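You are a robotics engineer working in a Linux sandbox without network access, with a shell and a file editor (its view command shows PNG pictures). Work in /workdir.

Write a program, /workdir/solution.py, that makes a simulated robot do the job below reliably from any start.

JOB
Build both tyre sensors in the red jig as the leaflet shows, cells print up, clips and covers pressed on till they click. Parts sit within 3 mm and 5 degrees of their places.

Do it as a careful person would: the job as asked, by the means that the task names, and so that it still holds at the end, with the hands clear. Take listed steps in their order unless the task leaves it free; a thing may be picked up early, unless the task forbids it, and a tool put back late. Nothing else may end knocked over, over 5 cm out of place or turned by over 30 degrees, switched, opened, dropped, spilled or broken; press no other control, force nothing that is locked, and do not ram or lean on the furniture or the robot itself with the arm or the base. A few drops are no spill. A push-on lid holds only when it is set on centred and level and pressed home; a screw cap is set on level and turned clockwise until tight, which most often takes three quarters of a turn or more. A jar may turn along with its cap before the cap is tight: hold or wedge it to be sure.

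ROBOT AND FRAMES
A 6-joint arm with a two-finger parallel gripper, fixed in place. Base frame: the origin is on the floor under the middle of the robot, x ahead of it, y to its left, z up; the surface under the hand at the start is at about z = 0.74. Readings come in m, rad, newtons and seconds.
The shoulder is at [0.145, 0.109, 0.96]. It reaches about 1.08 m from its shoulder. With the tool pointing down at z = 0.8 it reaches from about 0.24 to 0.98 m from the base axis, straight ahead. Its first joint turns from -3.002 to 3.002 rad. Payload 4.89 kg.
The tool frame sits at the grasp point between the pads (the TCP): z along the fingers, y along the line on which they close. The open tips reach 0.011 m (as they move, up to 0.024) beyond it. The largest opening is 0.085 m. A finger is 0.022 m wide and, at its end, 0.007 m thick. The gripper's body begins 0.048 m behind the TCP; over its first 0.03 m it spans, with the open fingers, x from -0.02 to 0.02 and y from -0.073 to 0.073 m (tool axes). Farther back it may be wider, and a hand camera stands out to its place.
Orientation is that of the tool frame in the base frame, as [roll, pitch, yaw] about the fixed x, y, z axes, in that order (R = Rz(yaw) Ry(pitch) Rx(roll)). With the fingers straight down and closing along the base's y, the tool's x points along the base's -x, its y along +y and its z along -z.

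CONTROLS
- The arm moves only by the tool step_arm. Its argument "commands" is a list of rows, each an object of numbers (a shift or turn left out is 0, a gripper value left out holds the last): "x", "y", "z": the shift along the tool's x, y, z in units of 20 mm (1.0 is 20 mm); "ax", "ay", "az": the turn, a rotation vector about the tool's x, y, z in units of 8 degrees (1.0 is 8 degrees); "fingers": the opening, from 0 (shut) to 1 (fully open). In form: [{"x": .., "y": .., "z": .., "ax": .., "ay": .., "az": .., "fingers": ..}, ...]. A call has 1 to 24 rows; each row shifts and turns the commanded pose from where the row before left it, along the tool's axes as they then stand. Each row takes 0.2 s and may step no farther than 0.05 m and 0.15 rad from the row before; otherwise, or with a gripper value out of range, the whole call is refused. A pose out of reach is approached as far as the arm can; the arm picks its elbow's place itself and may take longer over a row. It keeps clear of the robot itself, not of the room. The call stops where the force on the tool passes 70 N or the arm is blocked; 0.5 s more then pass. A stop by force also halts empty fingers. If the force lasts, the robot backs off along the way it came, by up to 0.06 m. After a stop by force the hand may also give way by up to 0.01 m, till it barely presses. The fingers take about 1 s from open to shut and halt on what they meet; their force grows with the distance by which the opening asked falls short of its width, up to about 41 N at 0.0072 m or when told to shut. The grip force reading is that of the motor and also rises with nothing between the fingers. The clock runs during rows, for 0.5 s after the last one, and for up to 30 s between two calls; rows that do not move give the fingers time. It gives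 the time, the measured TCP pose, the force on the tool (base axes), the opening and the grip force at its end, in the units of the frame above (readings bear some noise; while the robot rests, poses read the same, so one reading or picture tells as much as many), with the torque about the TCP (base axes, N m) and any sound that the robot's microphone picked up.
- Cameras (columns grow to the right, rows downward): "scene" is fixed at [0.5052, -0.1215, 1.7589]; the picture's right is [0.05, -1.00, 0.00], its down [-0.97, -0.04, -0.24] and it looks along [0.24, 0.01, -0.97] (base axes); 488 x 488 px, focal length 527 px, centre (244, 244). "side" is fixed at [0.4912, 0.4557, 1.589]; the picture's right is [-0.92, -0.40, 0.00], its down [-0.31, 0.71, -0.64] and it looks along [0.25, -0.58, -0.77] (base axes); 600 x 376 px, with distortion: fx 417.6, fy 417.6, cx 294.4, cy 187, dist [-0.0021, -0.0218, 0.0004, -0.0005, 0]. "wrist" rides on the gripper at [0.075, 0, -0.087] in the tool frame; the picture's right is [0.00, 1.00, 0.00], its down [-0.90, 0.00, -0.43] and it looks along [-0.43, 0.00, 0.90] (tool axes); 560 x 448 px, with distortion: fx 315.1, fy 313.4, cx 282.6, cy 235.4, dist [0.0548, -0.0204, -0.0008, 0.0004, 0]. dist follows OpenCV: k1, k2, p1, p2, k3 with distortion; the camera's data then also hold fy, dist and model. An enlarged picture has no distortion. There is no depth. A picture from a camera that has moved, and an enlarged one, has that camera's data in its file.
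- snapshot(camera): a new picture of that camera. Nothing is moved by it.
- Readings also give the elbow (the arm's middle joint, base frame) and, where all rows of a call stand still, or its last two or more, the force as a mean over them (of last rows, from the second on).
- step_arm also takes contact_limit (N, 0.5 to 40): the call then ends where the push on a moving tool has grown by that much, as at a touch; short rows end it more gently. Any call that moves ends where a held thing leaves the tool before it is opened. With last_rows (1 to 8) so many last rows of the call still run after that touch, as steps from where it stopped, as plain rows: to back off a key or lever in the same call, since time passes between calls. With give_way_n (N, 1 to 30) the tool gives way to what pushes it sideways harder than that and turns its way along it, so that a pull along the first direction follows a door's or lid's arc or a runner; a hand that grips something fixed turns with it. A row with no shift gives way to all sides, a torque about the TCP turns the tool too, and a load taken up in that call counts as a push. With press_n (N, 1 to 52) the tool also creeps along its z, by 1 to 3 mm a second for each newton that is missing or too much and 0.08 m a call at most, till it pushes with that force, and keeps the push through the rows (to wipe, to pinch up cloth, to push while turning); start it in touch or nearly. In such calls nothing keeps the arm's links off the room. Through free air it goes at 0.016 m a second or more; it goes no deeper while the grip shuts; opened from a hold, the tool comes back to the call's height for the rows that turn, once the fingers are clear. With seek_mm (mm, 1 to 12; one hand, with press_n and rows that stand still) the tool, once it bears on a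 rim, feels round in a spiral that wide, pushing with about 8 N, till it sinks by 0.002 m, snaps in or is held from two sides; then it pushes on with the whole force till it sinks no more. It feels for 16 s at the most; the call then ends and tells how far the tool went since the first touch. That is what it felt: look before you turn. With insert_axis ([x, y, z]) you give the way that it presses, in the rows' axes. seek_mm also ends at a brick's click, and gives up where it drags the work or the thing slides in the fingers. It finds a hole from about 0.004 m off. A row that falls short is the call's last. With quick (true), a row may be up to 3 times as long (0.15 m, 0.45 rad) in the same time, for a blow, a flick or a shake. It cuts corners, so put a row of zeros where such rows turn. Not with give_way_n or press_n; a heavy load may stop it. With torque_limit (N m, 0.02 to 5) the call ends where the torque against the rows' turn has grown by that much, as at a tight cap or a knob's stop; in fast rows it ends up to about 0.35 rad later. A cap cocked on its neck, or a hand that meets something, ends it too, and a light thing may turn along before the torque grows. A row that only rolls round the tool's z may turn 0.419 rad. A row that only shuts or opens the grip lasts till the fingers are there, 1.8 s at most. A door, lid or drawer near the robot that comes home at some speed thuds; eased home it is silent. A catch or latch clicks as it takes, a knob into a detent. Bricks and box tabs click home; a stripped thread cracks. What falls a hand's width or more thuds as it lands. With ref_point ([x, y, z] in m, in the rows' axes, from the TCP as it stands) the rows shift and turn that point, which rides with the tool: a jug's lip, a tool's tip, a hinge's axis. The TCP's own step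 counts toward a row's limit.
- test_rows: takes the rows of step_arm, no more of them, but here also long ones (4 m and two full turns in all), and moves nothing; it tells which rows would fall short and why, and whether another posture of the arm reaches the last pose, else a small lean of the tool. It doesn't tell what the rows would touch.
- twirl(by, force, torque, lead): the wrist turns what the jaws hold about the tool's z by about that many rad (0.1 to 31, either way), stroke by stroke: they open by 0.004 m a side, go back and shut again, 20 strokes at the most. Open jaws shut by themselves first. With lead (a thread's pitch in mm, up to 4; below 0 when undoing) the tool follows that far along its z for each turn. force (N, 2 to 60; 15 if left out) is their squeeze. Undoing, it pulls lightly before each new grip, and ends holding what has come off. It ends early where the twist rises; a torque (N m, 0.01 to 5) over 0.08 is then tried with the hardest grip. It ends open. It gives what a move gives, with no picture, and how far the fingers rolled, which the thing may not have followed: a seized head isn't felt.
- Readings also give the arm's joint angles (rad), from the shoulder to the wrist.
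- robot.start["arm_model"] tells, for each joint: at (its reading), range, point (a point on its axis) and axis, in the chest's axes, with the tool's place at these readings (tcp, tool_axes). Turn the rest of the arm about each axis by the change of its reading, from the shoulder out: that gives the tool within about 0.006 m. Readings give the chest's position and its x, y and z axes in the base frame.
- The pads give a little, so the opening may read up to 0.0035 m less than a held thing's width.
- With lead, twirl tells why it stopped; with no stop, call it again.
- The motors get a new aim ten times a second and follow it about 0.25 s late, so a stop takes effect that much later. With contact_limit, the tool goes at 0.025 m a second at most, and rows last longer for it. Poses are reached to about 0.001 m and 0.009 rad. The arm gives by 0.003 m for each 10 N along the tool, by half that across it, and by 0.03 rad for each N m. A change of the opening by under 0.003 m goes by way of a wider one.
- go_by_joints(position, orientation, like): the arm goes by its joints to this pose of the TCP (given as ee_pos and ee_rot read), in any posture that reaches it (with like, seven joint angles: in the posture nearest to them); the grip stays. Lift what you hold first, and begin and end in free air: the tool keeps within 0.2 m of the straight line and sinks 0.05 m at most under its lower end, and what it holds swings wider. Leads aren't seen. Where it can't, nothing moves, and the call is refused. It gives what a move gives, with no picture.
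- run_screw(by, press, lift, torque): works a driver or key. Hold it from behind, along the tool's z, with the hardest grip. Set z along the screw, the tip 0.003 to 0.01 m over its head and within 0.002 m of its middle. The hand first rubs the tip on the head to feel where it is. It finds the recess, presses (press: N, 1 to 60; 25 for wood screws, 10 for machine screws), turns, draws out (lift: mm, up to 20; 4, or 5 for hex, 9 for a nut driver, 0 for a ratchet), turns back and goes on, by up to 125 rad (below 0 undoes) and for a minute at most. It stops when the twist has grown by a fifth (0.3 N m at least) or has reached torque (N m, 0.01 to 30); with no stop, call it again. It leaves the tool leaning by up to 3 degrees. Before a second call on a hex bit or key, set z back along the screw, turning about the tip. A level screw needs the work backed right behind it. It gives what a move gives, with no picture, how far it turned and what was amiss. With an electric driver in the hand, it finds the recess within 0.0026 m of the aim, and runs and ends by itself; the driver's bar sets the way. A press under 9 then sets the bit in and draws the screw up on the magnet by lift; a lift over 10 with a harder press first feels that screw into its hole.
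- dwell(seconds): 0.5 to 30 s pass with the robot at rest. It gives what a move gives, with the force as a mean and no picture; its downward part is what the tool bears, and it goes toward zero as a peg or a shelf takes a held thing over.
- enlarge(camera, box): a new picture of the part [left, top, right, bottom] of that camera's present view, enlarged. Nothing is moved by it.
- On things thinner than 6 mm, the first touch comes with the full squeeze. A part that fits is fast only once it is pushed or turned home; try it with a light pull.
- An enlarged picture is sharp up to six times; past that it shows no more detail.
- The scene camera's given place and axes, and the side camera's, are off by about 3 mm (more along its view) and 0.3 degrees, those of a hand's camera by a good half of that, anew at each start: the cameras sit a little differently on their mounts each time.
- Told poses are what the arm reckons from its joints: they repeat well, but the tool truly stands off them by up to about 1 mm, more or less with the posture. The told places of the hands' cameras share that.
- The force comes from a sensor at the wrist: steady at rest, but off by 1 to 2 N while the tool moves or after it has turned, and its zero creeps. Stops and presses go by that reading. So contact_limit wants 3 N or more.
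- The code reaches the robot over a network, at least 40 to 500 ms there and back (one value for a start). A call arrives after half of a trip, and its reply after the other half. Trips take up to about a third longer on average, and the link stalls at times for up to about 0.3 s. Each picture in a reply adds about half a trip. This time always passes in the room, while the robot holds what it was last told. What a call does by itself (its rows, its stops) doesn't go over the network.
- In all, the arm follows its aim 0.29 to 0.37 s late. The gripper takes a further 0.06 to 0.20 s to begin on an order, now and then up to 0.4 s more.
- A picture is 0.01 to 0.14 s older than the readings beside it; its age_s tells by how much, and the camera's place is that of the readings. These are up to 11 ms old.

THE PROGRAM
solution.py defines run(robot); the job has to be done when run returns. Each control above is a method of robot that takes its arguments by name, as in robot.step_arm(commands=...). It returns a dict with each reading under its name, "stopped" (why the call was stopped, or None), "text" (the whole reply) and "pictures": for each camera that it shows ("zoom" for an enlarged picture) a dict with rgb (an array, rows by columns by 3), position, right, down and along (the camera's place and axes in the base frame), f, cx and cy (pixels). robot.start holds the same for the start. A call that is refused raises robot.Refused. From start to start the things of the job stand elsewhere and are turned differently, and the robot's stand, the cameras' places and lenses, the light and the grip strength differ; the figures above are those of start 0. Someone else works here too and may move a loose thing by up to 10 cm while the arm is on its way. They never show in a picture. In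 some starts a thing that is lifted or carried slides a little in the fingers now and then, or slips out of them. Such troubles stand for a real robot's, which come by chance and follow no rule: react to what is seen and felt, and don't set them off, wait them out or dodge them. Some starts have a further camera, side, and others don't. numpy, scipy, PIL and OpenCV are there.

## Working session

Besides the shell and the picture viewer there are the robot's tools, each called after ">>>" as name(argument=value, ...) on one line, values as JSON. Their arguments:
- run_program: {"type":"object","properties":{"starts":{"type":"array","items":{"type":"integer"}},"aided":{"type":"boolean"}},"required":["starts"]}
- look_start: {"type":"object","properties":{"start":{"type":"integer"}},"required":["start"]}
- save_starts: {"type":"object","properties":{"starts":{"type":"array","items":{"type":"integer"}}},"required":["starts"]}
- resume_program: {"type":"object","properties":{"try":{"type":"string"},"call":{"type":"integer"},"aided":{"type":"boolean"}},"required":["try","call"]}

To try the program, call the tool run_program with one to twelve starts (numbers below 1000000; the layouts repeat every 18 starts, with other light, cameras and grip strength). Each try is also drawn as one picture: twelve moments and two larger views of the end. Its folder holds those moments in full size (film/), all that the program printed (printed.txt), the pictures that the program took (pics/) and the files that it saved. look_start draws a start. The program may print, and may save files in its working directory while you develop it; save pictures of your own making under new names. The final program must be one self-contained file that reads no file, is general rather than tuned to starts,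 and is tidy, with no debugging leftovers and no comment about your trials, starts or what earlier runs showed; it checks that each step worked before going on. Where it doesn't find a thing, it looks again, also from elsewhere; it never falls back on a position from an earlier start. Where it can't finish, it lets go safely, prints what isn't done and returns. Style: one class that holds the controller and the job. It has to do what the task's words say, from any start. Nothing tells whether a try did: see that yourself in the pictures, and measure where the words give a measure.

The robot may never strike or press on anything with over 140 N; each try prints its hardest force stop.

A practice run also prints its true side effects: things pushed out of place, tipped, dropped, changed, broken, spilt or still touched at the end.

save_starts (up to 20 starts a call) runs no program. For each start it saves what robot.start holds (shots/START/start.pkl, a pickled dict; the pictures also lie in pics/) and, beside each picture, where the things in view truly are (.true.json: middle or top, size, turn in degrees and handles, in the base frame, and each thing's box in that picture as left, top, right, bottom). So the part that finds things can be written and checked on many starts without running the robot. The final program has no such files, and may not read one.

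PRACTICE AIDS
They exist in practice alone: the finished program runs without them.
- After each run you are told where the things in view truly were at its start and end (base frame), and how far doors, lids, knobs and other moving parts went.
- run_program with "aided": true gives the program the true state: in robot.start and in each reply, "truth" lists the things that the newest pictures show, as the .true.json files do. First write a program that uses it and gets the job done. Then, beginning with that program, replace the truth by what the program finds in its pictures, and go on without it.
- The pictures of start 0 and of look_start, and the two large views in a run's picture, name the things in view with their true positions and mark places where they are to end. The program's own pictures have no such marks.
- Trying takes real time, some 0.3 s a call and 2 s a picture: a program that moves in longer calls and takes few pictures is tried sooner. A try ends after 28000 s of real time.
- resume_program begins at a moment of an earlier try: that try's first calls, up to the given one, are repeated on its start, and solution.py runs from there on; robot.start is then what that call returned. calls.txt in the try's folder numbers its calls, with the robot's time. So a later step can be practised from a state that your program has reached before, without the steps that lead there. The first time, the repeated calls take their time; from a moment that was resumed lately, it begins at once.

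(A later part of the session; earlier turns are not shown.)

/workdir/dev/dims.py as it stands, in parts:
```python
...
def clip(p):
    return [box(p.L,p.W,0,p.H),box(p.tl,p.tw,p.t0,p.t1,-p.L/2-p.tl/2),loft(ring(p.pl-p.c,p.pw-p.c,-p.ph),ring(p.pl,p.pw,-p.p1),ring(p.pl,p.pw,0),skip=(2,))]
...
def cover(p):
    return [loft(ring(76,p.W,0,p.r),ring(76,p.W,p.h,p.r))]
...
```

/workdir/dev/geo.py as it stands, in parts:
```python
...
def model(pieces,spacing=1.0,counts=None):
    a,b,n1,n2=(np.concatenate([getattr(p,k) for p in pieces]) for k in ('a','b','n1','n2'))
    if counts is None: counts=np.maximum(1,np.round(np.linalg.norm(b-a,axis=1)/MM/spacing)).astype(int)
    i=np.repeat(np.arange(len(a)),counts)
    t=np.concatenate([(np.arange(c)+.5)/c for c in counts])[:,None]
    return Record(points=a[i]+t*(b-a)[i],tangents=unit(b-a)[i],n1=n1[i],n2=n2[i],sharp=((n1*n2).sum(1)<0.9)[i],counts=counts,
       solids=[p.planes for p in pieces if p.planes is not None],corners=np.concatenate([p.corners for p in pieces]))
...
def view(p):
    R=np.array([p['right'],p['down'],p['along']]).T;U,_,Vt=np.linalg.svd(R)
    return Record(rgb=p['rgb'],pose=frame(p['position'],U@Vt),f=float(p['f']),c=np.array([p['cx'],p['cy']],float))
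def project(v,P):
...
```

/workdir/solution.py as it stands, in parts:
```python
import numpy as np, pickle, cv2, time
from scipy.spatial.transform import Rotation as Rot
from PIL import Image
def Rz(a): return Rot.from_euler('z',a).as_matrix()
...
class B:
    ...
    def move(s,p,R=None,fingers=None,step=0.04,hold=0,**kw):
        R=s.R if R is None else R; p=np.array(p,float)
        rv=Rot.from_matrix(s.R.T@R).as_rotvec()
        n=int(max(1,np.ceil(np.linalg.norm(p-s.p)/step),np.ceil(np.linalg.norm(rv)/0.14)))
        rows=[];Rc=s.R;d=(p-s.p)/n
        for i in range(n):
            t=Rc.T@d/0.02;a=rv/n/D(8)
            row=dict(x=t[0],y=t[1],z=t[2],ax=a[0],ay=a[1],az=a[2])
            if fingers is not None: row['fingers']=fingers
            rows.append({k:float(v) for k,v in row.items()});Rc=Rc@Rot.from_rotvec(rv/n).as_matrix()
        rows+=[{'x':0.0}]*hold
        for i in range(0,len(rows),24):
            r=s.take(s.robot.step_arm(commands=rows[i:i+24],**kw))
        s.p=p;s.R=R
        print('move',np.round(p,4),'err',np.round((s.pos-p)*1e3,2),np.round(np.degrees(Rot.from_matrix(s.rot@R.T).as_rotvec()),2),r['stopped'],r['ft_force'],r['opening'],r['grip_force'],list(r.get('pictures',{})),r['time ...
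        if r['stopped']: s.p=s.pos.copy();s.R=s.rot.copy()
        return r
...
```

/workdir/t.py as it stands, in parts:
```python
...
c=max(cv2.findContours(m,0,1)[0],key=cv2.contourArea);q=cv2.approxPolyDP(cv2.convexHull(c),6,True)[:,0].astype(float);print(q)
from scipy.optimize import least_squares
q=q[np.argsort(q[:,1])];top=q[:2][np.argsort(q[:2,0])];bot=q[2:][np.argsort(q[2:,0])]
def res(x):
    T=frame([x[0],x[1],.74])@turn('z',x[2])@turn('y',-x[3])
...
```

```bash
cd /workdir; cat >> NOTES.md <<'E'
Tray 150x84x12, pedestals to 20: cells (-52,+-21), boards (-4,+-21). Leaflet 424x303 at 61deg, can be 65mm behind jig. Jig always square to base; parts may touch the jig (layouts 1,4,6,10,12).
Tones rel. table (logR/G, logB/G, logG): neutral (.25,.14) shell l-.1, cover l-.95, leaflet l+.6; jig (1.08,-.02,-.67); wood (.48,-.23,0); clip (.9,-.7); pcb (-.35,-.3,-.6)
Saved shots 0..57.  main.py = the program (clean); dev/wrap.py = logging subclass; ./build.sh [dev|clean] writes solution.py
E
cat > main.py <<'E'
"""Builds two tyre sensors in the red jig, in the order of the leaflet.

The fixed cameras find the things on the bench. The hand's camera measures each part before it is
gripped, in the fingers and in its place, by fitting the edges of a model of it to the picture.
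Poses are 4 x 4 matrices in metres; the models are written in millimetres.
"""
from functools import lru_cache
from itertools import product
from types import SimpleNamespace as Record

import cv2
import numpy as np
from scipy.spatial.transform import Rotation

MM = 1e-3
DEG = np.pi / 180
EYE = np.eye(4)


# ---------------------------------------------------------------- poses

def frame(position=(0, 0, 0), rotation=np.eye(3)):
    pose = np.eye(4)
    pose[:3, :3], pose[:3, 3] = rotation, position
    return pose


def turn(axes, degrees):
    return frame(rotation=Rotation.from_euler(axes, degrees, degrees=True).as_matrix())


def shift(x=0, y=0, z=0):
    return frame(np.array([x, y, z]) * MM)


def about(point, rotvec):
    """The turn by a rotation vector about a point."""
    return frame(point, Rotation.from_rotvec(rotvec).as_matrix()) @ frame(-point)


def inv(pose):
    return frame(-pose[:3, :3].T @ pose[:3, 3], pose[:3, :3].T)


def apply(pose, points):
    return np.asarray(points) @ pose[:3, :3].T + pose[:3, 3]


def unit(vectors):
    return vectors / np.maximum(np.linalg.norm(vectors, axis=-1, keepdims=True), 1e-12)


def difference(a, b):
    """Shift and rotation vector that lead from pose a to pose b, in the axes of a."""
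    step = inv(a) @ b
    return step[:3, 3], Rotation.from_matrix(step[:3, :3]).as_rotvec()


def slant(up):
    """Degrees by which a direction is off the vertical, given its upward part."""
    return np.arccos(np.clip(up, -1, 1)) / DEG


def span(reach, step):
    count = int(round(reach / step))
    return np.arange(-count, count + 1) * step


def grid(xs, ys, zs=(0,)):
    return np.array(list(product(xs, ys, zs)), float) * MM


# ---------------------------------------------------------------- shapes

def outline(points, z):
    return np.c_[np.array(points, float), np.full(len(points), z)] * MM


def ring(length, width, z, radius=0, x=0, y=0):
    """A rectangle with rounded corners."""
    points = []
    for quarter, (sx, sy) in enumerate(((1, 1), (-1, 1), (-1, -1), (1, -1))):
        for angle in (quarter + np.linspace(0, 1, 7 if radius else 1)) * np.pi / 2:
            points.append((x + sx * (length / 2 - radius) + radius * np.cos(angle),
                           y + sy * (width / 2 - radius) + radius * np.sin(angle)))
    return outline(points, z)


def circle(diameter, z, x=0, y=0, count=32):
    angles = np.arange(count) * 2 * np.pi / count
    return outline(np.c_[x + diameter / 2 * np.cos(angles), y + diameter / 2 * np.sin(angles)], z)


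def loft(*rings, pose=EYE, hollow=False, spacing=1.0):
    """A convex solid through a stack of rings: its edges, the faces beside them and its planes."""
    def flat(*arrays):
        return np.concatenate([array.reshape(-1, 3) for array in arrays])

    corners = apply(pose, np.array(rings))
    onward = np.roll(corners, -1, 1)
    sides = unit(np.cross(onward[:-1] - corners[:-1], corners[1:] - corners[:-1]))
    top = np.tile(pose[:3, 2], (1, corners.shape[1], 1))
    faces = np.concatenate([-top, sides, top])
    normals = flat(sides, top[0, 0], -top[0, 0])
    levels = (normals * flat(corners[:-1], corners[-1, 0], corners[0, 0])).sum(1)
    return Record(start=flat(corners, corners[:-1]), end=flat(onward, corners[1:]),
                  left=flat(faces[:-1], sides), right=flat(faces[1:], np.roll(sides, 1, 1)),
                  planes=np.c_[normals, levels], hollow=hollow, spacing=spacing)


def box(length, width, bottom, top, x=0, y=0, radius=0, **options):
    return loft(ring(length, width, bottom, radius, x, y), ring(length, width, top, radius, x, y), **options)


def mark(line):
    """A closed line that shows on an upward face."""
    up = np.tile([0.0, 0.0, 1.0], (len(line), 1))
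    return Record(start=line, end=np.roll(line, -1, 0), left=up, right=0 * up, planes=None, spacing=1.0)


def shape(*pieces, fineness=1.0):
    """Points along the edges of some pieces, with their solids."""
    start, end, left, right = (np.concatenate([getattr(piece, name) for piece in pieces])
                               for name in ("start", "end", "left", "right"))
    spacing = np.concatenate([np.full(len(piece.start), piece.spacing) for piece in pieces]) * MM / fineness
    counts = np.maximum(1, np.round(np.linalg.norm(end - start, axis=1) / spacing)).astype(int)
    edge = np.repeat(np.arange(len(start)), counts)
    along = np.concatenate([(np.arange(count) + 0.5) / count for count in counts])[:, None]
    solids = [piece for piece in pieces if piece.planes is not None]
    low, high = start.min(0), start.max(0)
    return Record(points=start[edge] + along * (end - start)[edge], tangents=unit(end - start)[edge],
                  left=left[edge], right=right[edge], solids=[piece.planes for piece in solids],
                  screens=[piece.planes for piece in solids if not piece.hollow], corners=start,
                  low=low, high=high, middle=(low + high) / 2, radius=np.linalg.norm(high - low) / 2)


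def moved(solids, pose):
    return [np.c_[planes[:, :3] @ pose[:3, :3].T, planes[:, 3] + planes[:, :3] @ pose[:3, :3].T @ pose[:3, 3]]
            for planes in solids]


def combined(members):
    """One shape out of several (shape, pose) pairs."""
    def turned(name):
        return np.concatenate([getattr(form, name) @ pose[:3, :3].T for form, pose in members])

    return Record(points=np.concatenate([apply(pose, form.points) for form, pose in members]),
                  tangents=turned("tangents"), left=turned("left"), right=turned("right"),
                  screens=[planes for form, pose in members for planes in moved(form.screens, pose)],
                  middle=apply(members[-1][1], members[-1][0].middle))


def hidden(points, eye, solids, grow):
    """Which points lie behind one of the solids, seen from the eye."""
    result = np.zeros(len(points), bool)
    for planes in solids:
        here = points @ planes[:, :3].T - planes[:, 3] - grow
        there = planes[:, :3] @ eye - planes[:, 3] - grow
        cut = here / np.where(here == there, 1, here - there)
        enters = np.where(here > 0, np.where(there > 0, 2, cut), 0).max(1)
        leaves = np.where((here <= 0) & (there > 0), cut, 1).min(1)
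        result |= enters < leaves
    return result


def gap(first, first_pose, second, second_pose, enough=5 * MM):
    """The room between two shapes, up to `enough`; below zero where they overlap."""
    for a, b, pose in ((first, second, inv(second_pose) @ first_pose), (second, first, inv(first_pose) @ second_pose)):
        points = apply(pose, a.points)
        points = points[((points > b.low - enough) & (points < b.high + enough)).all(1)]
        for planes in b.solids if len(points) else ():
            enough = min(enough, (points @ planes[:, :3].T - planes[:, 3]).max(1).min())
        if enough < 0:
            break
    return enough


# ---------------------------------------------------------------- the hand

FULL_OPENING = 85.0
DOWN = turn("y", 180)


def tip(opening):
    """How far the finger tips stand beyond the TCP at an opening (both in mm)."""
    return np.sqrt(57.15 ** 2 - (opening / 2 - 5.6) ** 2) - 32.5


@lru_cache(maxsize=None)
def hand(opening):
    """Fingers, gripper, camera and wrist in the tool frame, at an opening in mm."""
    end, inner = tip(opening), opening / 2
    pieces = [box(44, 146, -80, -45, spacing=12), loft(circle(95, -290, count=12), circle(95, -80, count=12), spacing=20),
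              box(50, 50, -125, -72, x=75, spacing=10)]
    for side in (1, -1):
        pieces += [box(22, 7.2, end - 38, end, y=side * (inner + 3.6), spacing=1.5),
                   box(16, 8, end - 38, end - 13, y=side * (inner + 11), spacing=4),
                   loft(ring(36, 70, -45, y=side * 38), ring(28, 22, end - 36, y=side * (inner + 11)), spacing=6)]
    return shape(*pieces)


# ---------------------------------------------------------------- the things on the bench

def site(width, xs, zs, pose=EYE, offsets=(0, 4, -4, 7.5, -7.5), cost=0.0):
    """Two parallel faces of a part, `width` apart along the y of `pose`, on which the pads can close."""
    cells = (np.arange(12) + 0.5) / 12
    patch = grid(xs[0] + cells * (xs[1] - xs[0]), [0], zs[0] + cells * (zs[1] - zs[0]))
    return Record(width=width, patch=patch, area=(xs[1] - xs[0]) * (zs[1] - zs[0]), pose=pose, offsets=offsets, cost=cost)


def kind(form, tone, lying=(EYE,), **more):
    """A kind of thing; `lying` gives the ways in which it can rest, the usual one first."""
    rests = []
    for rotation in lying:
        x, y, _ = apply(rotation, form.middle)
        rests.append(frame([-x, -y, -apply(rotation, form.corners)[:, 2].min()]) @ rotation)
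    return Record(shape=form, tone=tone, rests=rests, **more)


def part(form, tone, lying, sites, seat, twins=(EYE,), drop=0.0, lead=3.0, push=0.0, watch=(0, 0, 0)):
    """A part of the sensor.

    seat: its pose in the shell; twins: turns that leave it as it is; drop: mm it may be let go above its
    seat; lead: mm above its seat at which it first meets something; push: N that make it click;
    watch: the side of it that the hand's camera sees best.
    """
    return kind(form, tone, lying, sites=sites, seat=seat, twins=twins, drop=drop, lead=lead, push=push,
                watch=np.array(watch))


def locator(nest, heading, offset, inner, length):
    rings = [ring(length, depth, z, x=offset, y=inner + 6.1 - depth / 2) for depth, z in ((6.1, 0), (6.1, 2), (4.6, 4))]
    return loft(*rings, pose=nest @ turn("z", heading), spacing=2)


JIG_HEIGHT = 12.0
NESTS = (shift(-56, 0, JIG_HEIGHT), shift(56, 0, JIG_HEIGHT))
LOCATORS = ((90, 0, 38.45, 14), (-90, 0, 38.45, 14), (180, 0, 17.55, 14), (0, 11.5, 17.55, 6.1), (0, -11.5, 17.55, 6.1))
BOARD_OUTLINE = ((15, -7), (15, 7), (9.5, 12.3), (-15, 12.3), (-15, -12.3), (9.5, -12.3))
ACROSS = turn("z", 90)
ON_SIDE = (turn("x", 90), turn("x", -90))
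OVER = turn("x", 180)

KINDS = {
    "jig": kind(shape(box(240, 92, 0, JIG_HEIGHT, y=6, spacing=8),
                      *(locator(nest, *place) for nest in NESTS for place in LOCATORS)), "red"),
    "stand": kind(shape(box(150, 84, 0, 12, spacing=3),
                        *(loft(circle(16, 12, x, y, 12), circle(16, 20, x, y, 12), spacing=8)
                          for x in (-52, -4) for y in (-21, 21)),
                        mark(ring(4, 9.5, 12, x=54, y=21)), mark(ring(4, 9.5, 12, x=54, y=-21))), "wood"),
    "leaflet": kind(shape(loft(ring(150, 424, 0, x=75), ring(3, 424, 265, x=148.5), spacing=8)), "white"),
    "shell": part(
        shape(box(76, 34, 0, 5, radius=13, hollow=True, spacing=1.5), box(72, 30, 5, 8, radius=11, hollow=True, spacing=1.5),
              mark(ring(68.2, 26.2, 8, 9.1)), mark(circle(15.9, 5, -21)), mark(ring(3.9, 9.5, 5, x=-4)),
              mark(ring(13, 4.4, 8, x=-5, y=10.8)), mark(ring(13, 4.4, 8, x=-5, y=-10.8)),
              box(14.8, 9, 0.3, 11.8, y=23.5),
              loft(circle(8.2, 3, count=16), circle(8.2, 38, count=16), pose=shift(0, 27.2, 7.5) @ turn("x", -70.5), spacing=2)),
        "grey", [EYE],
        [site(15, (-4.5, 4.5), (1, 12), shift(y=23.5) @ ACROSS, offsets=(0, 3, -3, 6, -6)),
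         site(34, (8, 25), (0, 5), offsets=(4, -4, 10.5, -10.5), cost=1.5),
         site(34, (-25, -8), (0, 5), offsets=(4, -4, 10.5, -10.5), cost=1.5),
         site(76, (-4, 4), (0, 5), ACROSS, cost=1.5)],
        seat=EYE, drop=0.5, lead=4.0, watch=(0, -1, 0)),
    "board": part(
        shape(loft(outline(BOARD_OUTLINE, 0), outline(BOARD_OUTLINE, 1.55)), box(14, 13.8, 1.55, 8.55, x=-1),
              mark(ring(4.05, 4.15, 1.55, x=-12.5, y=6)), mark(ring(4.05, 4.15, 1.55, x=-12.5, y=-6)),
              mark(circle(2.6, 8.55, 2, 3.1, 12)), fineness=1.3),
        "green", [EYE, OVER],
        [site(14, (-8, 6), (1.6, 8.5)), site(14, (-7, 7), (3, 8.5), shift(-1) @ ACROSS, cost=1.0),
         site(24.6, (-15, 9), (0, 1.6), cost=3.0)],
        seat=shift(17.8, 0, 5), drop=0.5),
    "cell": part(
        shape(loft(circle(24.5, 0), circle(24.5, 4.5), circle(23.6, 5)), fineness=2),
        "grey", [EYE, ON_SIDE[0]], [site(24.5, (-1, 1), (0, 4.6), offsets=(0, 6, -6))],
        seat=shift(-21, 0, 5), twins=[turn("z", angle) for angle in range(0, 360, 30)], drop=1.2),
    "clip": part(
        shape(box(7, 16, 0, 8), box(15.5, 6, 5.1, 5.85, x=-11.25),
              loft(ring(1.8, 7.4, -3.9), ring(3.6, 9.2, -2.6), ring(3.6, 9.2, 0)), fineness=2),
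        "orange", [turn("y", -26), turn("y", 90), turn("y", 180), *ON_SIDE],
        [site(16, (-3.5, 3.5), (0, 8)), site(7, (-8, 8), (0, 8), ACROSS, cost=3.0)],
        seat=shift(-4, 0, 5), lead=4.0, push=20.0, watch=(-1, 0, 0)),
    "cover": part(
        shape(box(76, 33.9, 0, 10.9, radius=13)),
        "black", [EYE, *ON_SIDE],
        [site(76, (-4, 4), (0, 11), ACROSS), site(34, (-25, 25), (0, 11), offsets=(0, 20.5, -20.5), cost=2.5)],
        seat=shift(0, 0, 5), lead=3.5, push=35.0, watch=(0, -1, 0)),
}
STEPS = [("shell", 0), ("shell", 1)] + [(name, nest) for nest in (0, 1) for name in ("board", "cell", "clip", "cover")]

# Bounds on log(R/G), log(B/G) and log(G), taken against the bench mat nearby.
TONES = {
    "mat": ((-0.1, -0.1, -0.7), (0.1, 0.1, 0.5)),
    "red": ((0.8, -0.22, -1.4), (1.6, 0.2, 0)),
    "wood": ((0.33, -0.42, -0.6), (0.7, -0.1, 0.5)),
    "white": ((0.15, 0.02, 0.25), (0.4, 0.3, 2)),
    "grey": ((0.16, 0.04, -0.5), (0.4, 0.3, 1.2)),
    "black": ((0.1, 0, -3), (0.45, 0.35, -0.55)),
    "green": ((-2, -1, -2), (-0.16, -0.1, 0.2)),
    "orange": ((0.72, -2.5, -1.6), (2.5, -0.33, 0.7)),
}


@lru_cache(maxsize=None)
def grips(name):
    """All ways to hold a part: tool poses in its frame, with the cost of a small or one-sided hold."""
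    found = []
    for face in KINDS[name].sites:
        centre = face.patch.mean(0)
        for lean, offset, depth in product(range(-169, 183, 13), face.offsets, (3, 3.6, 4.4, 5.5, 7, 9)):
            leaning = frame(centre) @ turn("y", lean)
            x, _, z = apply(inv(leaning), face.patch).T / MM
            between = np.abs(x - offset) < 11
            if not between.any():
                continue
            top = z[between].max() + 0.3
            area = face.area * (between & (z > top - depth)).mean()
            if area < 4 or top - depth < z.min() - 2.5:
                continue
            cost = face.cost - 1.5 * np.log(area) + 0.06 * abs(offset)
            for side in (0, 180):
                pose = face.pose @ leaning @ shift(offset, 0, top - depth) @ turn("z", side) @ DOWN @ shift(z=-tip(face.width))
                found.append(Record(pose=pose, width=face.width, cost=cost))
    return found


class Trouble(Exception):
    """A step did not go as planned."""


class SensorBuilder:
    """The controller and the job."""

    BENCH_GUESS = 0.74
    TRAVEL_HEIGHT = 52 * MM
    MAX_LEAN = 48.0
    GOOD_FIT = 0.55
    TRIES = 7

    def __init__(self, robot):
        self.robot = robot
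        start = robot.start
        self.read(start)
        self.aim = self.tool.copy()
        self.fingers = FULL_OPENING
        self.read_arm_model(start)
        self.fixed_cameras = [name for name in ("scene", "side") if name in start["pictures"]]
        self.corrections = {name: EYE for name in start["pictures"]}
        self.cameras = {name: self.view_of(name, picture) for name, picture in start["pictures"].items()}
        self.mount = inv(self.tool) @ self.cameras["wrist"].pose
        self.bench = self.BENCH_GUESS
        self.bench_outline = None
        self.things = []
        self.jig = None
        self.held = None
        self.built = {}

    # ------------------------------------------------------------ the arm's geometry

    def read_arm_model(self, start):
        model = start["arm_model"]
        chest = frame(start["chest position"], np.array(start["chest axes"]).T)
        self.real_joints = np.linalg.norm(model["axis"], axis=1) > 0.5
        self.arm = Record(
            axes=unit(np.array(model["axis"])[self.real_joints] @ chest[:3, :3].T),
            points=apply(chest, np.array(model["point"])[self.real_joints]),
            at=np.array(model["at"])[self.real_joints], range=np.array(model["range"])[self.real_joints],
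            tool=chest @ frame(model["tcp"], np.array(model["tool_axes"]).T))

    def forward(self, joints):
        """Tool poses, joint axes and joint places for rows of joint angles."""
        pose = np.tile(EYE, (len(joints), 1, 1))
        axes, places = [], []
        for axis, point, angle in zip(self.arm.axes, self.arm.points, (joints - self.arm.at).T):
            axes.append(pose[:, :3, :3] @ axis)
            places.append(pose[:, :3, :3] @ point + pose[:, :3, 3])
            step = np.tile(EYE, (len(joints), 1, 1))
            step[:, :3, :3] = Rotation.from_rotvec(angle[:, None] * axis).as_matrix()
            step[:, :3, 3] = point - step[:, :3, :3] @ point
            pose = pose @ step
        return pose @ self.arm.tool, np.stack(axes, 1), np.stack(places, 1)

    def solve(self, poses, margin=0.25):
        """Joint angles for tool poses in the arm's usual posture, and which of them it reaches."""
        poses = np.array(poses)
        base = self.arm.points[0]

        def heading(vectors):
            return np.arctan2(vectors[..., 1], vectors[..., 0])

        swing = heading(poses[:, :3, 3] - base) - heading(self.arm.tool[:3, 3] - base)
        joints = np.tile(self.arm.at, (len(poses), 1))
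        joints[:, 0] += swing
        joints[:, 5] += swing - heading(poses[:, :3, 1]) + heading(self.arm.tool[:3, 1])
        for _ in range(24):
            tool, axes, places = self.forward(joints)
            rotation = Rotation.from_matrix(poses[:, :3, :3] @ tool[:, :3, :3].transpose(0, 2, 1)).as_rotvec()
            error = np.c_[poses[:, :3, 3] - tool[:, :3, 3], rotation]
            slopes = np.concatenate([np.cross(axes, tool[:, None, :3, 3] - places), axes], 2)
            step = np.linalg.solve(slopes @ slopes.transpose(0, 2, 1) + 1e-4 * np.eye(6), slopes @ error[..., None])[..., 0]
            joints += step / np.maximum(1, np.abs(step).max(1, keepdims=True) / 0.35)
            joints[:, 2] = np.maximum(joints[:, 2], 0.1)
        joints[:, 5] = (joints[:, 5] + np.pi) % (2 * np.pi) - np.pi
        inside = ((joints > self.arm.range[:, 0] + 0.08) & (joints < self.arm.range[:, 1] - 0.08)).all(1)
        return joints, inside & (joints[:, 2] > margin) & (np.abs(error).max(1) < 1e-3)

    # ------------------------------------------------------------ moving

    def read(self, reply):
        self.reply = reply
        self.tool = frame(reply["ee_pos"], Rotation.from_euler("xyz", reply["ee_rot"]).as_matrix())
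        self.opening = reply["opening"] / MM

    def send(self, rows, **options):
        """Runs up to 24 rows; tells whether the call was stopped. Notices a part that is gone."""
        self.read(self.robot.step_arm(commands=rows, **options))
        stopped = bool(self.reply["stopped"])
        if stopped:
            self.aim = self.tool.copy()
        if self.held and self.opening < self.held.width - 4.5:
            thing = self.held.thing
            thing.pose, self.held = self.tool @ self.held.pose, None
            self.things.remove(thing)
            raise Trouble(f"the {thing.name} left the fingers")
        return stopped

    def follow(self, poses, step=40 * MM, rest=0, **options):
        """Moves through tool poses in straight lines; tells whether the arm was stopped on the way."""
        rows, last = [], self.aim
        for pose in poses:
            way, rotvec = difference(last, pose)
            count = int(max(1, np.ceil(np.linalg.norm(way) / step - 1e-6), np.ceil(np.linalg.norm(rotvec) / 0.14)))
            for index in range(count):
                stride = Rotation.from_rotvec(rotvec * index / count).inv().apply(way / count)
                values = np.r_[stride / 0.02, rotvec / count / (8 * DEG)]
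                rows.append(dict(zip(("x", "y", "z", "ax", "ay", "az"), map(float, values))))
            last = pose
        rows += [{"z": 0.0}] * rest
        self.aim = last
        return any(self.send(rows[first:first + 24], **options) for first in range(0, len(rows), 24))

    def go(self, *poses, step=40 * MM):
        """Moves in free air. The last short row makes the arm settle exactly."""
        *before, goal = poses
        way = goal[:3, 3] - (before[-1] if before else self.aim)[:3, 3]
        last_row = unit(way) if np.linalg.norm(way) > 4 * MM else np.array([0, 0, -1.0])
        if self.follow([*before, frame(-3 * MM * last_row) @ goal, goal], step, rest=1):
            raise Trouble(f"the arm was stopped: {self.reply['stopped']}")

    def touch(self, goal, force=5.0):
        """Moves gently towards a pose; tells whether it met something."""
        return self.follow([goal], step=4 * MM, contact_limit=force)

    def set_fingers(self, opening):
        opening = float(np.clip(opening, 0, FULL_OPENING))
        if opening != self.fingers:
            self.fingers = opening
            self.send([{"fingers": opening / FULL_OPENING}, {"z": 0.0}])

    def moving_shapes(self):
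        """The hand and what it holds, in the tool frame."""
        shapes = [(hand(round(self.held.width if self.held else self.fingers, 1)), EYE)]
        if self.held:
            shapes.append((KINDS[self.held.thing.name].shape, self.held.pose))
        return shapes

    def raised(self, pose):
        """The pose, lifted until hand and part pass over everything that lies on the bench."""
        lowest = min(apply(pose @ place, form.corners)[:, 2].min() for form, place in self.moving_shapes())
        return frame([0, 0, max(0.0, self.bench + self.TRAVEL_HEIGHT - lowest)]) @ pose

    def room(self, form, pose, things, enough=5 * MM):
        """The room between a shape and some things."""
        for thing in things:
            enough = gap(form, pose, KINDS[thing.name].shape, thing.pose, enough)
            if enough < 0:
                break
        return enough

    def route(self, start, goal):
        """Poses from start to goal that are in reach, keep the wrist in its range and clear the leaflet."""
        ends, _ = self.solve([start, goal])
        tall = self.named("leaflet")
        a, b = start[:3, 3], goal[:3, 3]
        inward = unit(np.r_[(self.arm.points[0] - (a + b) / 2)[:2], 0])
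        spin = np.linalg.norm(difference(start, goal)[1]) if abs(ends[1, 5] - ends[0, 5]) < 2 else abs(ends[1, 5] - ends[0, 5])
        for detour in (0, 0.05, 0.1, 0.16, 0.24):
            count = int(max((np.linalg.norm(b - a) + 2 * detour) / 0.035, spin / 0.125)) + 1
            share = np.arange(1, count + 1)[:, None] / count
            poses = self.forward(ends[0] + share * (ends[1] - ends[0]))[0]
            poses[:, :3, 3] = a + share * (b - a) + detour * np.sin(np.pi * share) * inward
            poses = [self.raised(pose) for pose in poses[:-1]] + [goal]
            clear = all(self.room(form, pose @ place, tall, 0.02) > 0.008
                        for pose in poses[:-1] for form, place in self.moving_shapes())
            if clear and self.solve(poses, margin=0.15)[1].all():
                return poses
        raise Trouble("no free way")

    def rise(self):
        high = self.raised(self.aim)
        if high[2, 3] > self.aim[2, 3] + MM:
            self.follow([shift(z=5) @ self.aim, high] if high[2, 3] > self.aim[2, 3] + 8 * MM else [high], step=15 * MM)

    def travel(self, goal):
        """Goes up, and over to the travelling height above a pose."""
        self.rise()
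        self.go(*self.route(self.aim, self.raised(goal)))

    # ------------------------------------------------------------ pictures

    def view_of(self, camera, picture):
        axes = np.array([picture["right"], picture["down"], picture["along"]], float).T
        told = frame(picture["position"], Rotation.from_matrix(axes).as_matrix())
        rgb = np.asarray(picture["rgb"])
        return Record(camera=camera, rgb=rgb, told=told, pose=told @ self.corrections[camera], f=float(picture["f"]),
                      centre=np.array([picture["cx"], picture["cy"]], float), size=np.array(rgb.shape[1::-1]),
                      soft=cv2.GaussianBlur(np.sqrt(rgb.astype(np.float32) / 255), (0, 0), 0.9), edges=None, screens=[])

    @staticmethod
    def project(view, points):
        local = apply(inv(view.pose), points)
        return view.centre + view.f * local[..., :2] / np.maximum(local[..., 2:], 1e-3)

    @staticmethod
    def on_level(view, pixels, z):
        """Where the rays through some pixels meet a level plane."""
        pixels = np.asarray(pixels, float)
        rays = np.concatenate([(pixels - view.centre) / view.f, np.ones_like(pixels[..., :1])], -1) @ view.pose[:3, :3].T
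        return view.pose[:3, 3] + rays * (z - view.pose[2, 3]) / np.minimum(rays[..., 2:], -0.05)

    def camera_now(self, camera):
        """The whole view of a camera, placed as it now stands."""
        whole = self.cameras[camera]
        whole.pose = (self.tool @ self.mount if camera == "wrist" else whole.told) @ self.corrections[camera]
        return whole

    def look(self, camera, points=None, margin=0.0):
        """An enlarged picture of some points with a margin round them, or of the whole view."""
        whole = self.camera_now(camera)
        middle, half = whole.size / 2, whole.size / 2
        if points is not None:
            pixels = self.project(whole, points)
            extra = margin * whole.f / np.linalg.norm(np.mean(points, 0) - whole.pose[:3, 3])
            low, high = pixels.min(0) - extra, pixels.max(0) + extra
            half = whole.size / 2 * np.clip(((high - low) / whole.size).max(), 1 / 6, 1)
            middle = np.clip((low + high) / 2, half, whole.size - half)
        corners = [int(round(value)) for value in np.r_[middle - half, middle + half]]
        view = self.view_of(camera, self.robot.enlarge(camera=camera, box=corners)["pictures"]["zoom"])
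        if camera == "wrist":
            self.tool = view.told @ inv(self.mount)
        view.screens = moved(hand(round(self.opening + 0.5 * bool(self.held))).solids[3:], self.tool)
        return view

    def screens(self, view, subject, *ignored):
        """The solids that may hide a point from a view."""
        solids = list(view.screens)
        for thing in self.things:
            form = KINDS[thing.name].shape
            pose = self.tool @ self.held.pose if self.held and thing is self.held.thing else thing.pose
            near = np.linalg.norm(apply(pose, form.middle) - subject) < form.radius + 0.07
            if near and thing.name in PARTS and not any(thing is other for other in ignored):
                solids += moved(form.screens, pose)
        return solids

    # ------------------------------------------------------------ fitting shapes to pictures

    def seen_edges(self, view, form, pose, screens, most=None):
        """The edge points of a shape that a view should show, their pixels and the normals there."""
        eye = apply(inv(pose), view.pose[:3, 3])
        rays = unit(eye - form.points)
        left, right = (rays * form.left).sum(1), (rays * form.right).sum(1)
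        sharp = (form.left * form.right).sum(1) < 0.9
        index = np.flatnonzero((np.maximum(left, right) > 0.02) & (sharp | (left * right < 0)))
        if most and len(index) > most:
            index = index[np.linspace(0, len(index) - 1, most).astype(int)]
        index = index[~hidden(form.points[index], eye, form.screens, -0.05 * MM)]
        points = apply(pose, form.points[index])
        pixels = self.project(view, points)
        shown = ((pixels > 4) & (pixels < view.size - 5)).all(1) & ~hidden(points, view.pose[:3, 3], screens, 0.4 * MM)
        along = unit(self.project(view, points + 0.1 * MM * form.tangents[index] @ pose[:3, :3].T) - pixels)
        return points[shown], pixels[shown], (along[:, ::-1] * [-1, 1])[shown]

    @staticmethod
    def edge_maps(view):
        """The thin edges of a picture, by strength, sorted into eight directions."""
        if view.edges is None:
            soft = cv2.GaussianBlur(view.soft, (0, 0), 0.8)
            dx, dy = (cv2.Sobel(soft, cv2.CV_32F, *order) / 8 for order in ((1, 0), (0, 1)))
            xx, yy, xy = (dx * dx).sum(2), (dy * dy).sum(2), (dx * dy).sum(2)
            strength = np.sqrt((xx + yy + np.hypot(xx - yy, 2 * xy)) / 2)
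            angle = np.arctan2(2 * xy, xx - yy) / 2
            v, u = np.indices(strength.shape, np.float32)
            ahead, behind = (cv2.remap(strength, u + way * np.cos(angle), v + way * np.sin(angle), cv2.INTER_LINEAR)
                             for way in (1.0, -1.0))
            view.grain = max(float(np.percentile(strength, 40)), 1e-3)
            thin = (strength >= np.maximum(ahead, behind)) * np.clip((strength / view.grain - 2) / 4, 0, 1)
            view.edges = [(thin * np.clip(1 + (np.cos(2 * angle - k * np.pi / 4) - 0.9) / 0.25, 0, 1)).astype(np.float32)
                          for k in range(8)]
        return view.edges

    def search(self, view, form, starts, offsets, tolerance, screens, keep=4):
        """Tries each start pose at each offset; gives the best poses whose edges lie on those of the picture."""
        reach = tolerance * view.f / np.linalg.norm(starts[0][:3, 3] - view.pose[:3, 3])
        spread = cv2.getStructuringElement(cv2.MORPH_ELLIPSE, (2 * max(1, round(reach * 0.8)) + 1,) * 2)
        maps = np.array([cv2.GaussianBlur(cv2.dilate(edges, spread), (0, 0), max(0.7, reach * 0.5))
                         for edges in self.edge_maps(view)])
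        results = []
        for start in starts:
            points, _, normals = self.seen_edges(view, form, start, screens, most=220)
            if len(points) < 15:
                continue
            direction = np.round(np.arctan2(normals[:, 1], normals[:, 0]) / (np.pi / 8)).astype(int) % 8
            pixels = np.clip(self.project(view, points + offsets[:, None]) + 0.5, 0, view.size - 1).astype(int)
            scores = maps[direction, pixels[..., 1], pixels[..., 0]].mean(1)
            results.append((scores.max(), frame(offsets[scores.argmax()]) @ start))
        best = []
        for _, pose in sorted(results, key=lambda result: -result[0]):
            if all(np.abs(apply(pose, form.points[::20]) - apply(other, form.points[::20])).max() > 4 * tolerance
                   for other in best):
                best.append(pose)
                if len(best) == keep:
                    break
        return best

    def measure_edges(self, view, form, pose, screens, reach):
        """For each edge point: how far off the picture's edge is (m), how clear it is, and which way."""
        points, pixels, normals = self.seen_edges(view, form, pose, screens)
        if len(points) < 10:
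            raise Trouble("out of sight")
        self.edge_maps(view)
        local = apply(inv(view.pose), points)
        pixel = local[:, 2] / view.f
        width = max(reach / np.median(pixel), 2.5)
        steps = span(np.ceil(width) + 1.5, 0.5)
        profile = 0
        for aside in span(3, 1.5):
            spots = (pixels + aside * normals[:, ::-1] * [-1, 1])[:, None] + steps[:, None] * normals[:, None]
            profile = profile + cv2.remap(view.soft, spots.astype(np.float32), None, cv2.INTER_LINEAR,
                                          borderMode=cv2.BORDER_REPLICATE) / 5
        slope = np.linalg.norm(profile[:, 2:] - profile[:, :-2], axis=2)
        before, here, after = slope[:, :-2], slope[:, 1:-1], slope[:, 2:]
        clarity = np.clip((here / view.grain - 2) / 4, 0, 1) * ((here > after) & (here >= before))
        best = (clarity * here ** 0.3 * np.exp(-0.5 * (steps[2:-2] / width) ** 2 * 2)).argmax(1)
        before, here, after, clarity = (values[np.arange(len(best)), best] for values in (before, here, after, clarity))
        offset = steps[2:-2][best] + np.clip(0.25 * (before - after) / np.minimum(before - 2 * here + after, -1e-9), -0.5, 0.5)
        across = np.c_[normals, -(normals * local[:, :2]).sum(1) / local[:, 2]] @ view.pose[:3, :3].T
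        return Record(points=points, offset=offset * pixel, clarity=clarity, across=across, pixel=np.median(pixel))

    @staticmethod
    def weigh(edges, reach):
        noise = max(0.25 * MM, 2 * edges.pixel)
        return edges.clarity / (1 + (edges.offset / max(0.4 * reach, edges.pixel)) ** 2) / noise ** 2

    def refine(self, view, form, pose, slack, screens, axes=EYE, prior=None):
        """Fits a pose to the edges of a picture; gives it with the share of its edges that were found.

        slack: how far it may be off the prior pose along and about the given axes (mm, degrees).
        """
        prior = pose if prior is None else prior
        stiffness = 1 / (np.array(slack) * np.repeat([MM, DEG], 3)) ** 2
        rotation = axes[:3, :3]
        for reach in np.array([1.0, 0.7, 0.5, 0.35, 0.25, 0.2, 0.2]) * MM:
            centre = apply(pose, form.middle)
            edges = self.measure_edges(view, form, pose, screens, reach)
            slopes = np.c_[edges.across @ rotation, np.cross(edges.points - centre, edges.across) @ rotation]
            strayed = np.r_[(centre - apply(prior, form.middle)) @ rotation,
                            Rotation.from_matrix(pose[:3, :3] @ prior[:3, :3].T).as_rotvec() @ rotation]
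            weighted = slopes.T * self.weigh(edges, reach)
            step = np.linalg.solve(weighted @ slopes + np.diag(stiffness), weighted @ edges.offset - stiffness * strayed)
            pose = frame(rotation @ step[:3]) @ about(centre, rotation @ step[3:]) @ pose
        close = np.abs(edges.offset) < max(0.25 * MM, edges.pixel)
        return Record(pose=pose, quality=float(np.mean(np.minimum(1, 2 * edges.clarity) * close)))

    def fit_near(self, view, form, pose, reach, spin, slack, screens):
        """Fits a thing that stands within `reach` mm and `spin` degrees of a pose."""
        for step in (1.5, 0.5) if reach > 4 else (0.5,):
            centre = apply(pose, form.middle)
            angle = step * MM / np.linalg.norm(form.points - form.middle, axis=1).max() / DEG
            starts = [about(centre, [0, 0, value * DEG]) @ pose for value in span(spin, angle)]
            offsets = grid(span(reach, step), span(reach, step))
            pose = (self.search(view, form, starts, offsets, 0.7 * step * MM, screens, keep=1) or [pose])[0]
            reach, spin = 1.5 * step, min(spin, 1.5 * angle)
        return self.refine(view, form, pose, slack, screens)

    def support(self, point):
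        """The height on which a thing at this place would rest."""
        height = self.bench
        for thing in self.named("jig", "stand"):
            form = KINDS[thing.name].shape
            local = apply(inv(thing.pose), point)
            column = np.c_[np.tile(local[:2], (41, 1)), np.linspace(0, 20, 41) * MM]
            for planes in form.solids:
                inside = (column @ planes[:, :3].T <= planes[:, 3] + 1e-6).all(1)
                height = max(height, self.bench + column[inside, 2].max(initial=0))
        return height

    def identify(self, view, name, point, reach, ignored=None):
        """Finds how a thing lies, given its place within `reach` mm."""
        what = KINDS[name]
        form = what.shape
        screens = self.screens(view, point, ignored)
        height = self.support(point) if name in PARTS else self.bench
        step = float(np.clip(form.radius / MM / 16, 1.0, 3.0))
        angle = step * 1.3 * MM / form.radius / DEG
        offsets = grid(span(reach, step), span(reach, step))
        slack = (5, 5, 0.5, 0.5, 0.5, 5)
        fits = []
        for rest in what.rests:
            round_one = len(getattr(what, "twins", ())) > 1 and rest[2, 2] > 0.9
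            starts = [frame([*point[:2], height]) @ turn("z", heading) @ rest
                      for heading in ([0] if round_one else np.arange(0, 360, angle))]
            for pose in self.search(view, form, starts, offsets, 0.8 * step * MM, screens, keep=3):
                fits.append(self.fit_near(view, form, pose, min(4, 1.2 * step), 0 if round_one else angle, slack, screens))
                fits[-1].quality -= 0.03 * (rest is not what.rests[0])
        return max(fits, key=lambda fit: fit.quality, default=Record(pose=None, quality=0.0))

    def brightness(self, view, pose, xs, ys, z):
        """Grey values at a grid of points on a part."""
        pixels = self.project(view, apply(pose, grid(xs, ys, [z]))).astype(np.float32)
        return cv2.remap(view.soft, pixels[None], None, cv2.INTER_LINEAR)[0].mean(1) ** 2

    def read_print(self, view, name, pose):
        """Turns the pose of a cell or a cover so that it agrees with the print on it."""
        if name not in ("cell", "cover") or pose[2, 2] ** 2 < 0.5:
            return pose
        middle = frame(KINDS[name].shape.middle)
        over, round_ = (middle @ turn(axis, 180) @ inv(middle) for axis in "xz")
        pose = pose if pose[2, 2] > 0 else pose @ over
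        if name == "cell":
            face = self.brightness(view, pose, span(7.5, 0.25), span(7.5, 0.25), 5)
            return pose if np.mean(face < 0.72 * np.median(face)) > 0.02 else pose @ over
        upper, lower = (self.brightness(view, pose, span(24, 0.3), side * np.arange(0.5, 9, 0.3), 11) for side in (1, -1))
        if np.mean(np.r_[upper, lower] > 1.8 * np.median(np.r_[upper, lower])) < 0.04:
            return pose @ over
        return pose if upper.mean() > lower.mean() else pose @ round_

    # ------------------------------------------------------------ finding the things

    def named(self, *names):
        return [thing for thing in self.things if thing.name in names]

    def loose(self, name):
        return [thing for thing in self.named(name) if not thing.seated]

    @staticmethod
    def tone_masks(view):
        """Sorts the pixels by their colour against that of the bench mat, whatever the light."""
        logs = np.log(cv2.GaussianBlur(view.rgb.astype(np.float32), (0, 0), 0.7) + 6)
        tones = np.dstack([logs[..., 0] - logs[..., 1], logs[..., 2] - logs[..., 1], logs[..., 1]])
        greenish = (tones[..., 0] < -0.08) & (tones[..., 1] < 0.08)
        usual = np.median(tones[greenish], 0) if greenish.mean() > 0.02 else np.float32([-0.22, -0.14, 4.75])
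        mat = (greenish & (np.abs(tones - usual) < [0.15, 0.2, 0.6]).all(2)).astype(np.float32)[..., None]
        sums = cv2.resize(np.dstack([(tones - usual) * mat, mat]), None, fx=1 / 8, fy=1 / 8, interpolation=cv2.INTER_AREA)
        sums = cv2.GaussianBlur(sums, (0, 0), 4)
        tones -= usual + cv2.resize(sums[..., :3] / (sums[..., 3:] + 1e-3), tuple(map(int, view.size)))
        return {name: cv2.inRange(tones, low, high) for name, (low, high) in TONES.items()}

    def silhouette(self, view, points, grow=0.0):
        mask = np.zeros(view.rgb.shape[:2], np.uint8)
        hull = cv2.convexHull(np.clip(self.project(view, points), -5000, 5000).astype(np.int32))
        cv2.fillConvexPoly(mask, hull, 255)
        width = 2 * grow * view.f / np.linalg.norm(np.mean(points, 0) - view.pose[:3, 3])
        cv2.polylines(mask, [hull], True, 255, int(np.clip(width, 1, 500)))
        return mask

    def arm_mask(self, view):
        """The pixels that the robot may cover."""
        mask = np.zeros(view.rgb.shape[:2], np.uint8)
        if view.camera == "wrist":
            v, u = np.indices(mask.shape)[:, ::4, ::4]
            points = self.on_level(view, np.c_[u.ravel(), v.ravel()], self.bench)
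            covered = hidden(points, view.pose[:3, 3], view.screens, 3 * MM).reshape(u.shape)
            return cv2.resize(covered.astype(np.uint8) * 255, mask.shape[::-1], interpolation=cv2.INTER_NEAREST)
        joints = np.array(self.reply["joint angles"])[self.real_joints]
        places = self.forward(joints[None])[2][0]
        for pair in zip(places, places[1:]):
            mask |= self.silhouette(view, np.array(pair), 0.1)
        return mask | self.silhouette(view, apply(self.tool, hand(round(self.opening)).corners), 0.01)

    def blobs(self, view, mask, height, smallest, largest, join=3 * MM):
        """Outlines, on the plane at a height over the bench, of the patches of a mask with an area in bounds (mm²)."""
        pixel = np.linalg.norm(self.on_level(view, view.size / 2, self.bench) - view.pose[:3, 3]) / view.f
        mask = cv2.morphologyEx(mask, cv2.MORPH_CLOSE, np.ones((2 * max(1, round(join / pixel / 2)) + 1,) * 2, np.uint8))
        found = []
        for contour in cv2.findContours(cv2.dilate(mask, np.ones((2, 2), np.uint8)), cv2.RETR_EXTERNAL, cv2.CHAIN_APPROX_NONE)[0]:
            points = self.on_level(view, contour[:, 0] - 0.5, self.bench + height)
            flat = (points[:, :2] / MM).astype(np.float32)
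            area = cv2.contourArea(flat)
            if smallest < area < largest:
                middle, sides, _ = cv2.minAreaRect(flat)
                found.append(Record(points=points, area=area, sides=sorted(sides),
                                    middle=np.r_[np.array(middle) * MM, self.bench + height]))
        return sorted(found, key=lambda blob: -blob.area)

    def add(self, name, pose):
        self.things.append(Record(name=name, pose=pose, seated=False))
        return self.things[-1]

    def find_furniture(self, view, masks):
        """Finds the bench's outline, the jig, the parts stand and the leaflet, where they are not yet known."""
        mats = [blob.points[:, :2] for blob in self.blobs(view, masks["mat"], 0, 2e4, 1e7)]
        if mats:
            known = [] if self.bench_outline is None else [self.bench_outline]
            self.bench_outline = cv2.convexHull(np.concatenate(mats + known).astype(np.float32))[:, 0]
        for name, length, width in (("jig", 240, 92), ("stand", 150, 84)):
            for blob in self.blobs(view, masks[KINDS[name].tone], 8 * MM, 0.4 * length * width, 1.5 * length * width, 8 * MM):
                if not self.named(name) and np.allclose(blob.sides, (width, length), atol=25) and self.on_bench(blob.middle):
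                    fit = self.identify(self.look(view.camera, blob.points, 15 * MM), name, blob.middle, 15)
                    if fit.quality > 0.4:
                        self.add(name, fit.pose)
        self.jig = next(iter(self.named("jig")), None)
        if self.jig and not self.named("leaflet"):
            self.find_leaflet(view, masks)

    def find_leaflet(self, view, masks):
        """The leaflet's foot is the long straight edge of the white sheet that is next to the jig."""
        sheets = self.blobs(view, masks["white"] & ~self.arm_mask(view), 0, 2e4, 1e7, 12 * MM)
        jig = self.jig.pose[:3, 3]
        feet = []
        for sheet in sheets:
            corners = cv2.approxPolyDP(cv2.convexHull(sheet.points[:, :2].astype(np.float32)), 0.006, True)[:, 0]
            feet += [(np.linalg.norm((a + b) / 2 - jig[:2]), a, b) for a, b in zip(corners, np.roll(corners, -1, 0))
                     if 0.38 < np.linalg.norm(b - a) < 0.46]
        if feet:
            distance, a, b = min(feet, key=lambda foot: foot[0])
            back = unit(b - a)[::-1] * [1, -1]
            back = back if back @ (a - jig[:2]) > 0 else -back
            if distance < 0.35:
                self.add("leaflet", frame([*(a + b) / 2, self.bench]) @ turn("z", np.arctan2(back[1], back[0]) / DEG))

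    def on_bench(self, point, margin=0.0):
        return self.bench_outline is not None and cv2.pointPolygonTest(
            self.bench_outline, (float(point[0]), float(point[1])), True) > margin

    def find_parts(self, view, masks):
        """Forgets the parts that are no longer where they were, and adds those that are new."""
        covered = self.arm_mask(view)
        for thing in self.named("leaflet"):
            covered |= self.silhouette(view, apply(thing.pose, KINDS["leaflet"].shape.corners), 3 * MM)
        for thing in [thing for name in PARTS for thing in self.loose(name)]:
            place = self.silhouette(view, apply(thing.pose, KINDS[thing.name].shape.corners)) > 0
            if place.sum() > 20 and not covered[place].any() and masks[KINDS[thing.name].tone][place].mean() < 8:
                self.things.remove(thing)
        for name, (height, smallest, largest) in BLOB_SIZES.items():
            for blob in self.blobs(view, masks[KINDS[name].tone] & ~covered, height * MM, smallest, largest):
                known = any(np.linalg.norm((apply(thing.pose, KINDS[thing.name].shape.middle) - blob.middle)[:2])
                            < 0.6 * KINDS[thing.name].shape.radius for thing in self.named(*PARTS))
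                if len(self.named(name)) < 2 and not known and self.on_bench(blob.middle):
                    self.examine(view.camera, name, blob.middle)

    def examine(self, camera, name, point):
        """Takes a close picture of a place and adds the part of that name, if one lies there."""
        radius = KINDS[name].shape.radius
        reach = 6 + 0.35 * radius / MM
        view = self.look(camera, point[None], radius + reach * MM)
        point = self.on_level(view, self.project(view, point), self.support(point) + 5 * MM)
        fit = self.identify(view, name, point, reach)
        if fit.quality > self.GOOD_FIT - 0.1:
            self.add(name, self.read_print(view, name, fit.pose))

    def survey(self, camera):
        view = self.look(camera)
        masks = self.tone_masks(view)
        self.find_furniture(view, masks)
        if self.jig:
            self.find_parts(view, masks)

    def lookouts(self):
        """Places for the hand from which it frees the fixed cameras' view, or overlooks the bench itself."""
        base = self.arm.points[0]
        for camera, reach, headings, height in (("fixed", 0.42, (-50, 45), 0.25), ("wrist", 0.66, (0, -28, 28), 0.2)):
            for heading in headings:
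                facing = frame([base[0], base[1], self.bench + height]) @ turn("z", heading)
                yield camera, facing @ frame([reach, 0, 0]) @ DOWN

    def find(self, wanted):
        """Looks, from ever more places, until `wanted()` holds."""
        self.survey("scene")
        for camera, pose in self.lookouts():
            if wanted():
                return True
            self.set_fingers(FULL_OPENING)
            self.travel(pose)
            for name in self.fixed_cameras if camera == "fixed" else [camera]:
                if not wanted():
                    self.survey(name)
        return bool(wanted())

    # ------------------------------------------------------------ calibration

    def calibrate(self):
        """Learns where the hand's camera truly sits: it views the jig from three sides, then the fingers touch it."""
        form = KINDS["jig"].shape
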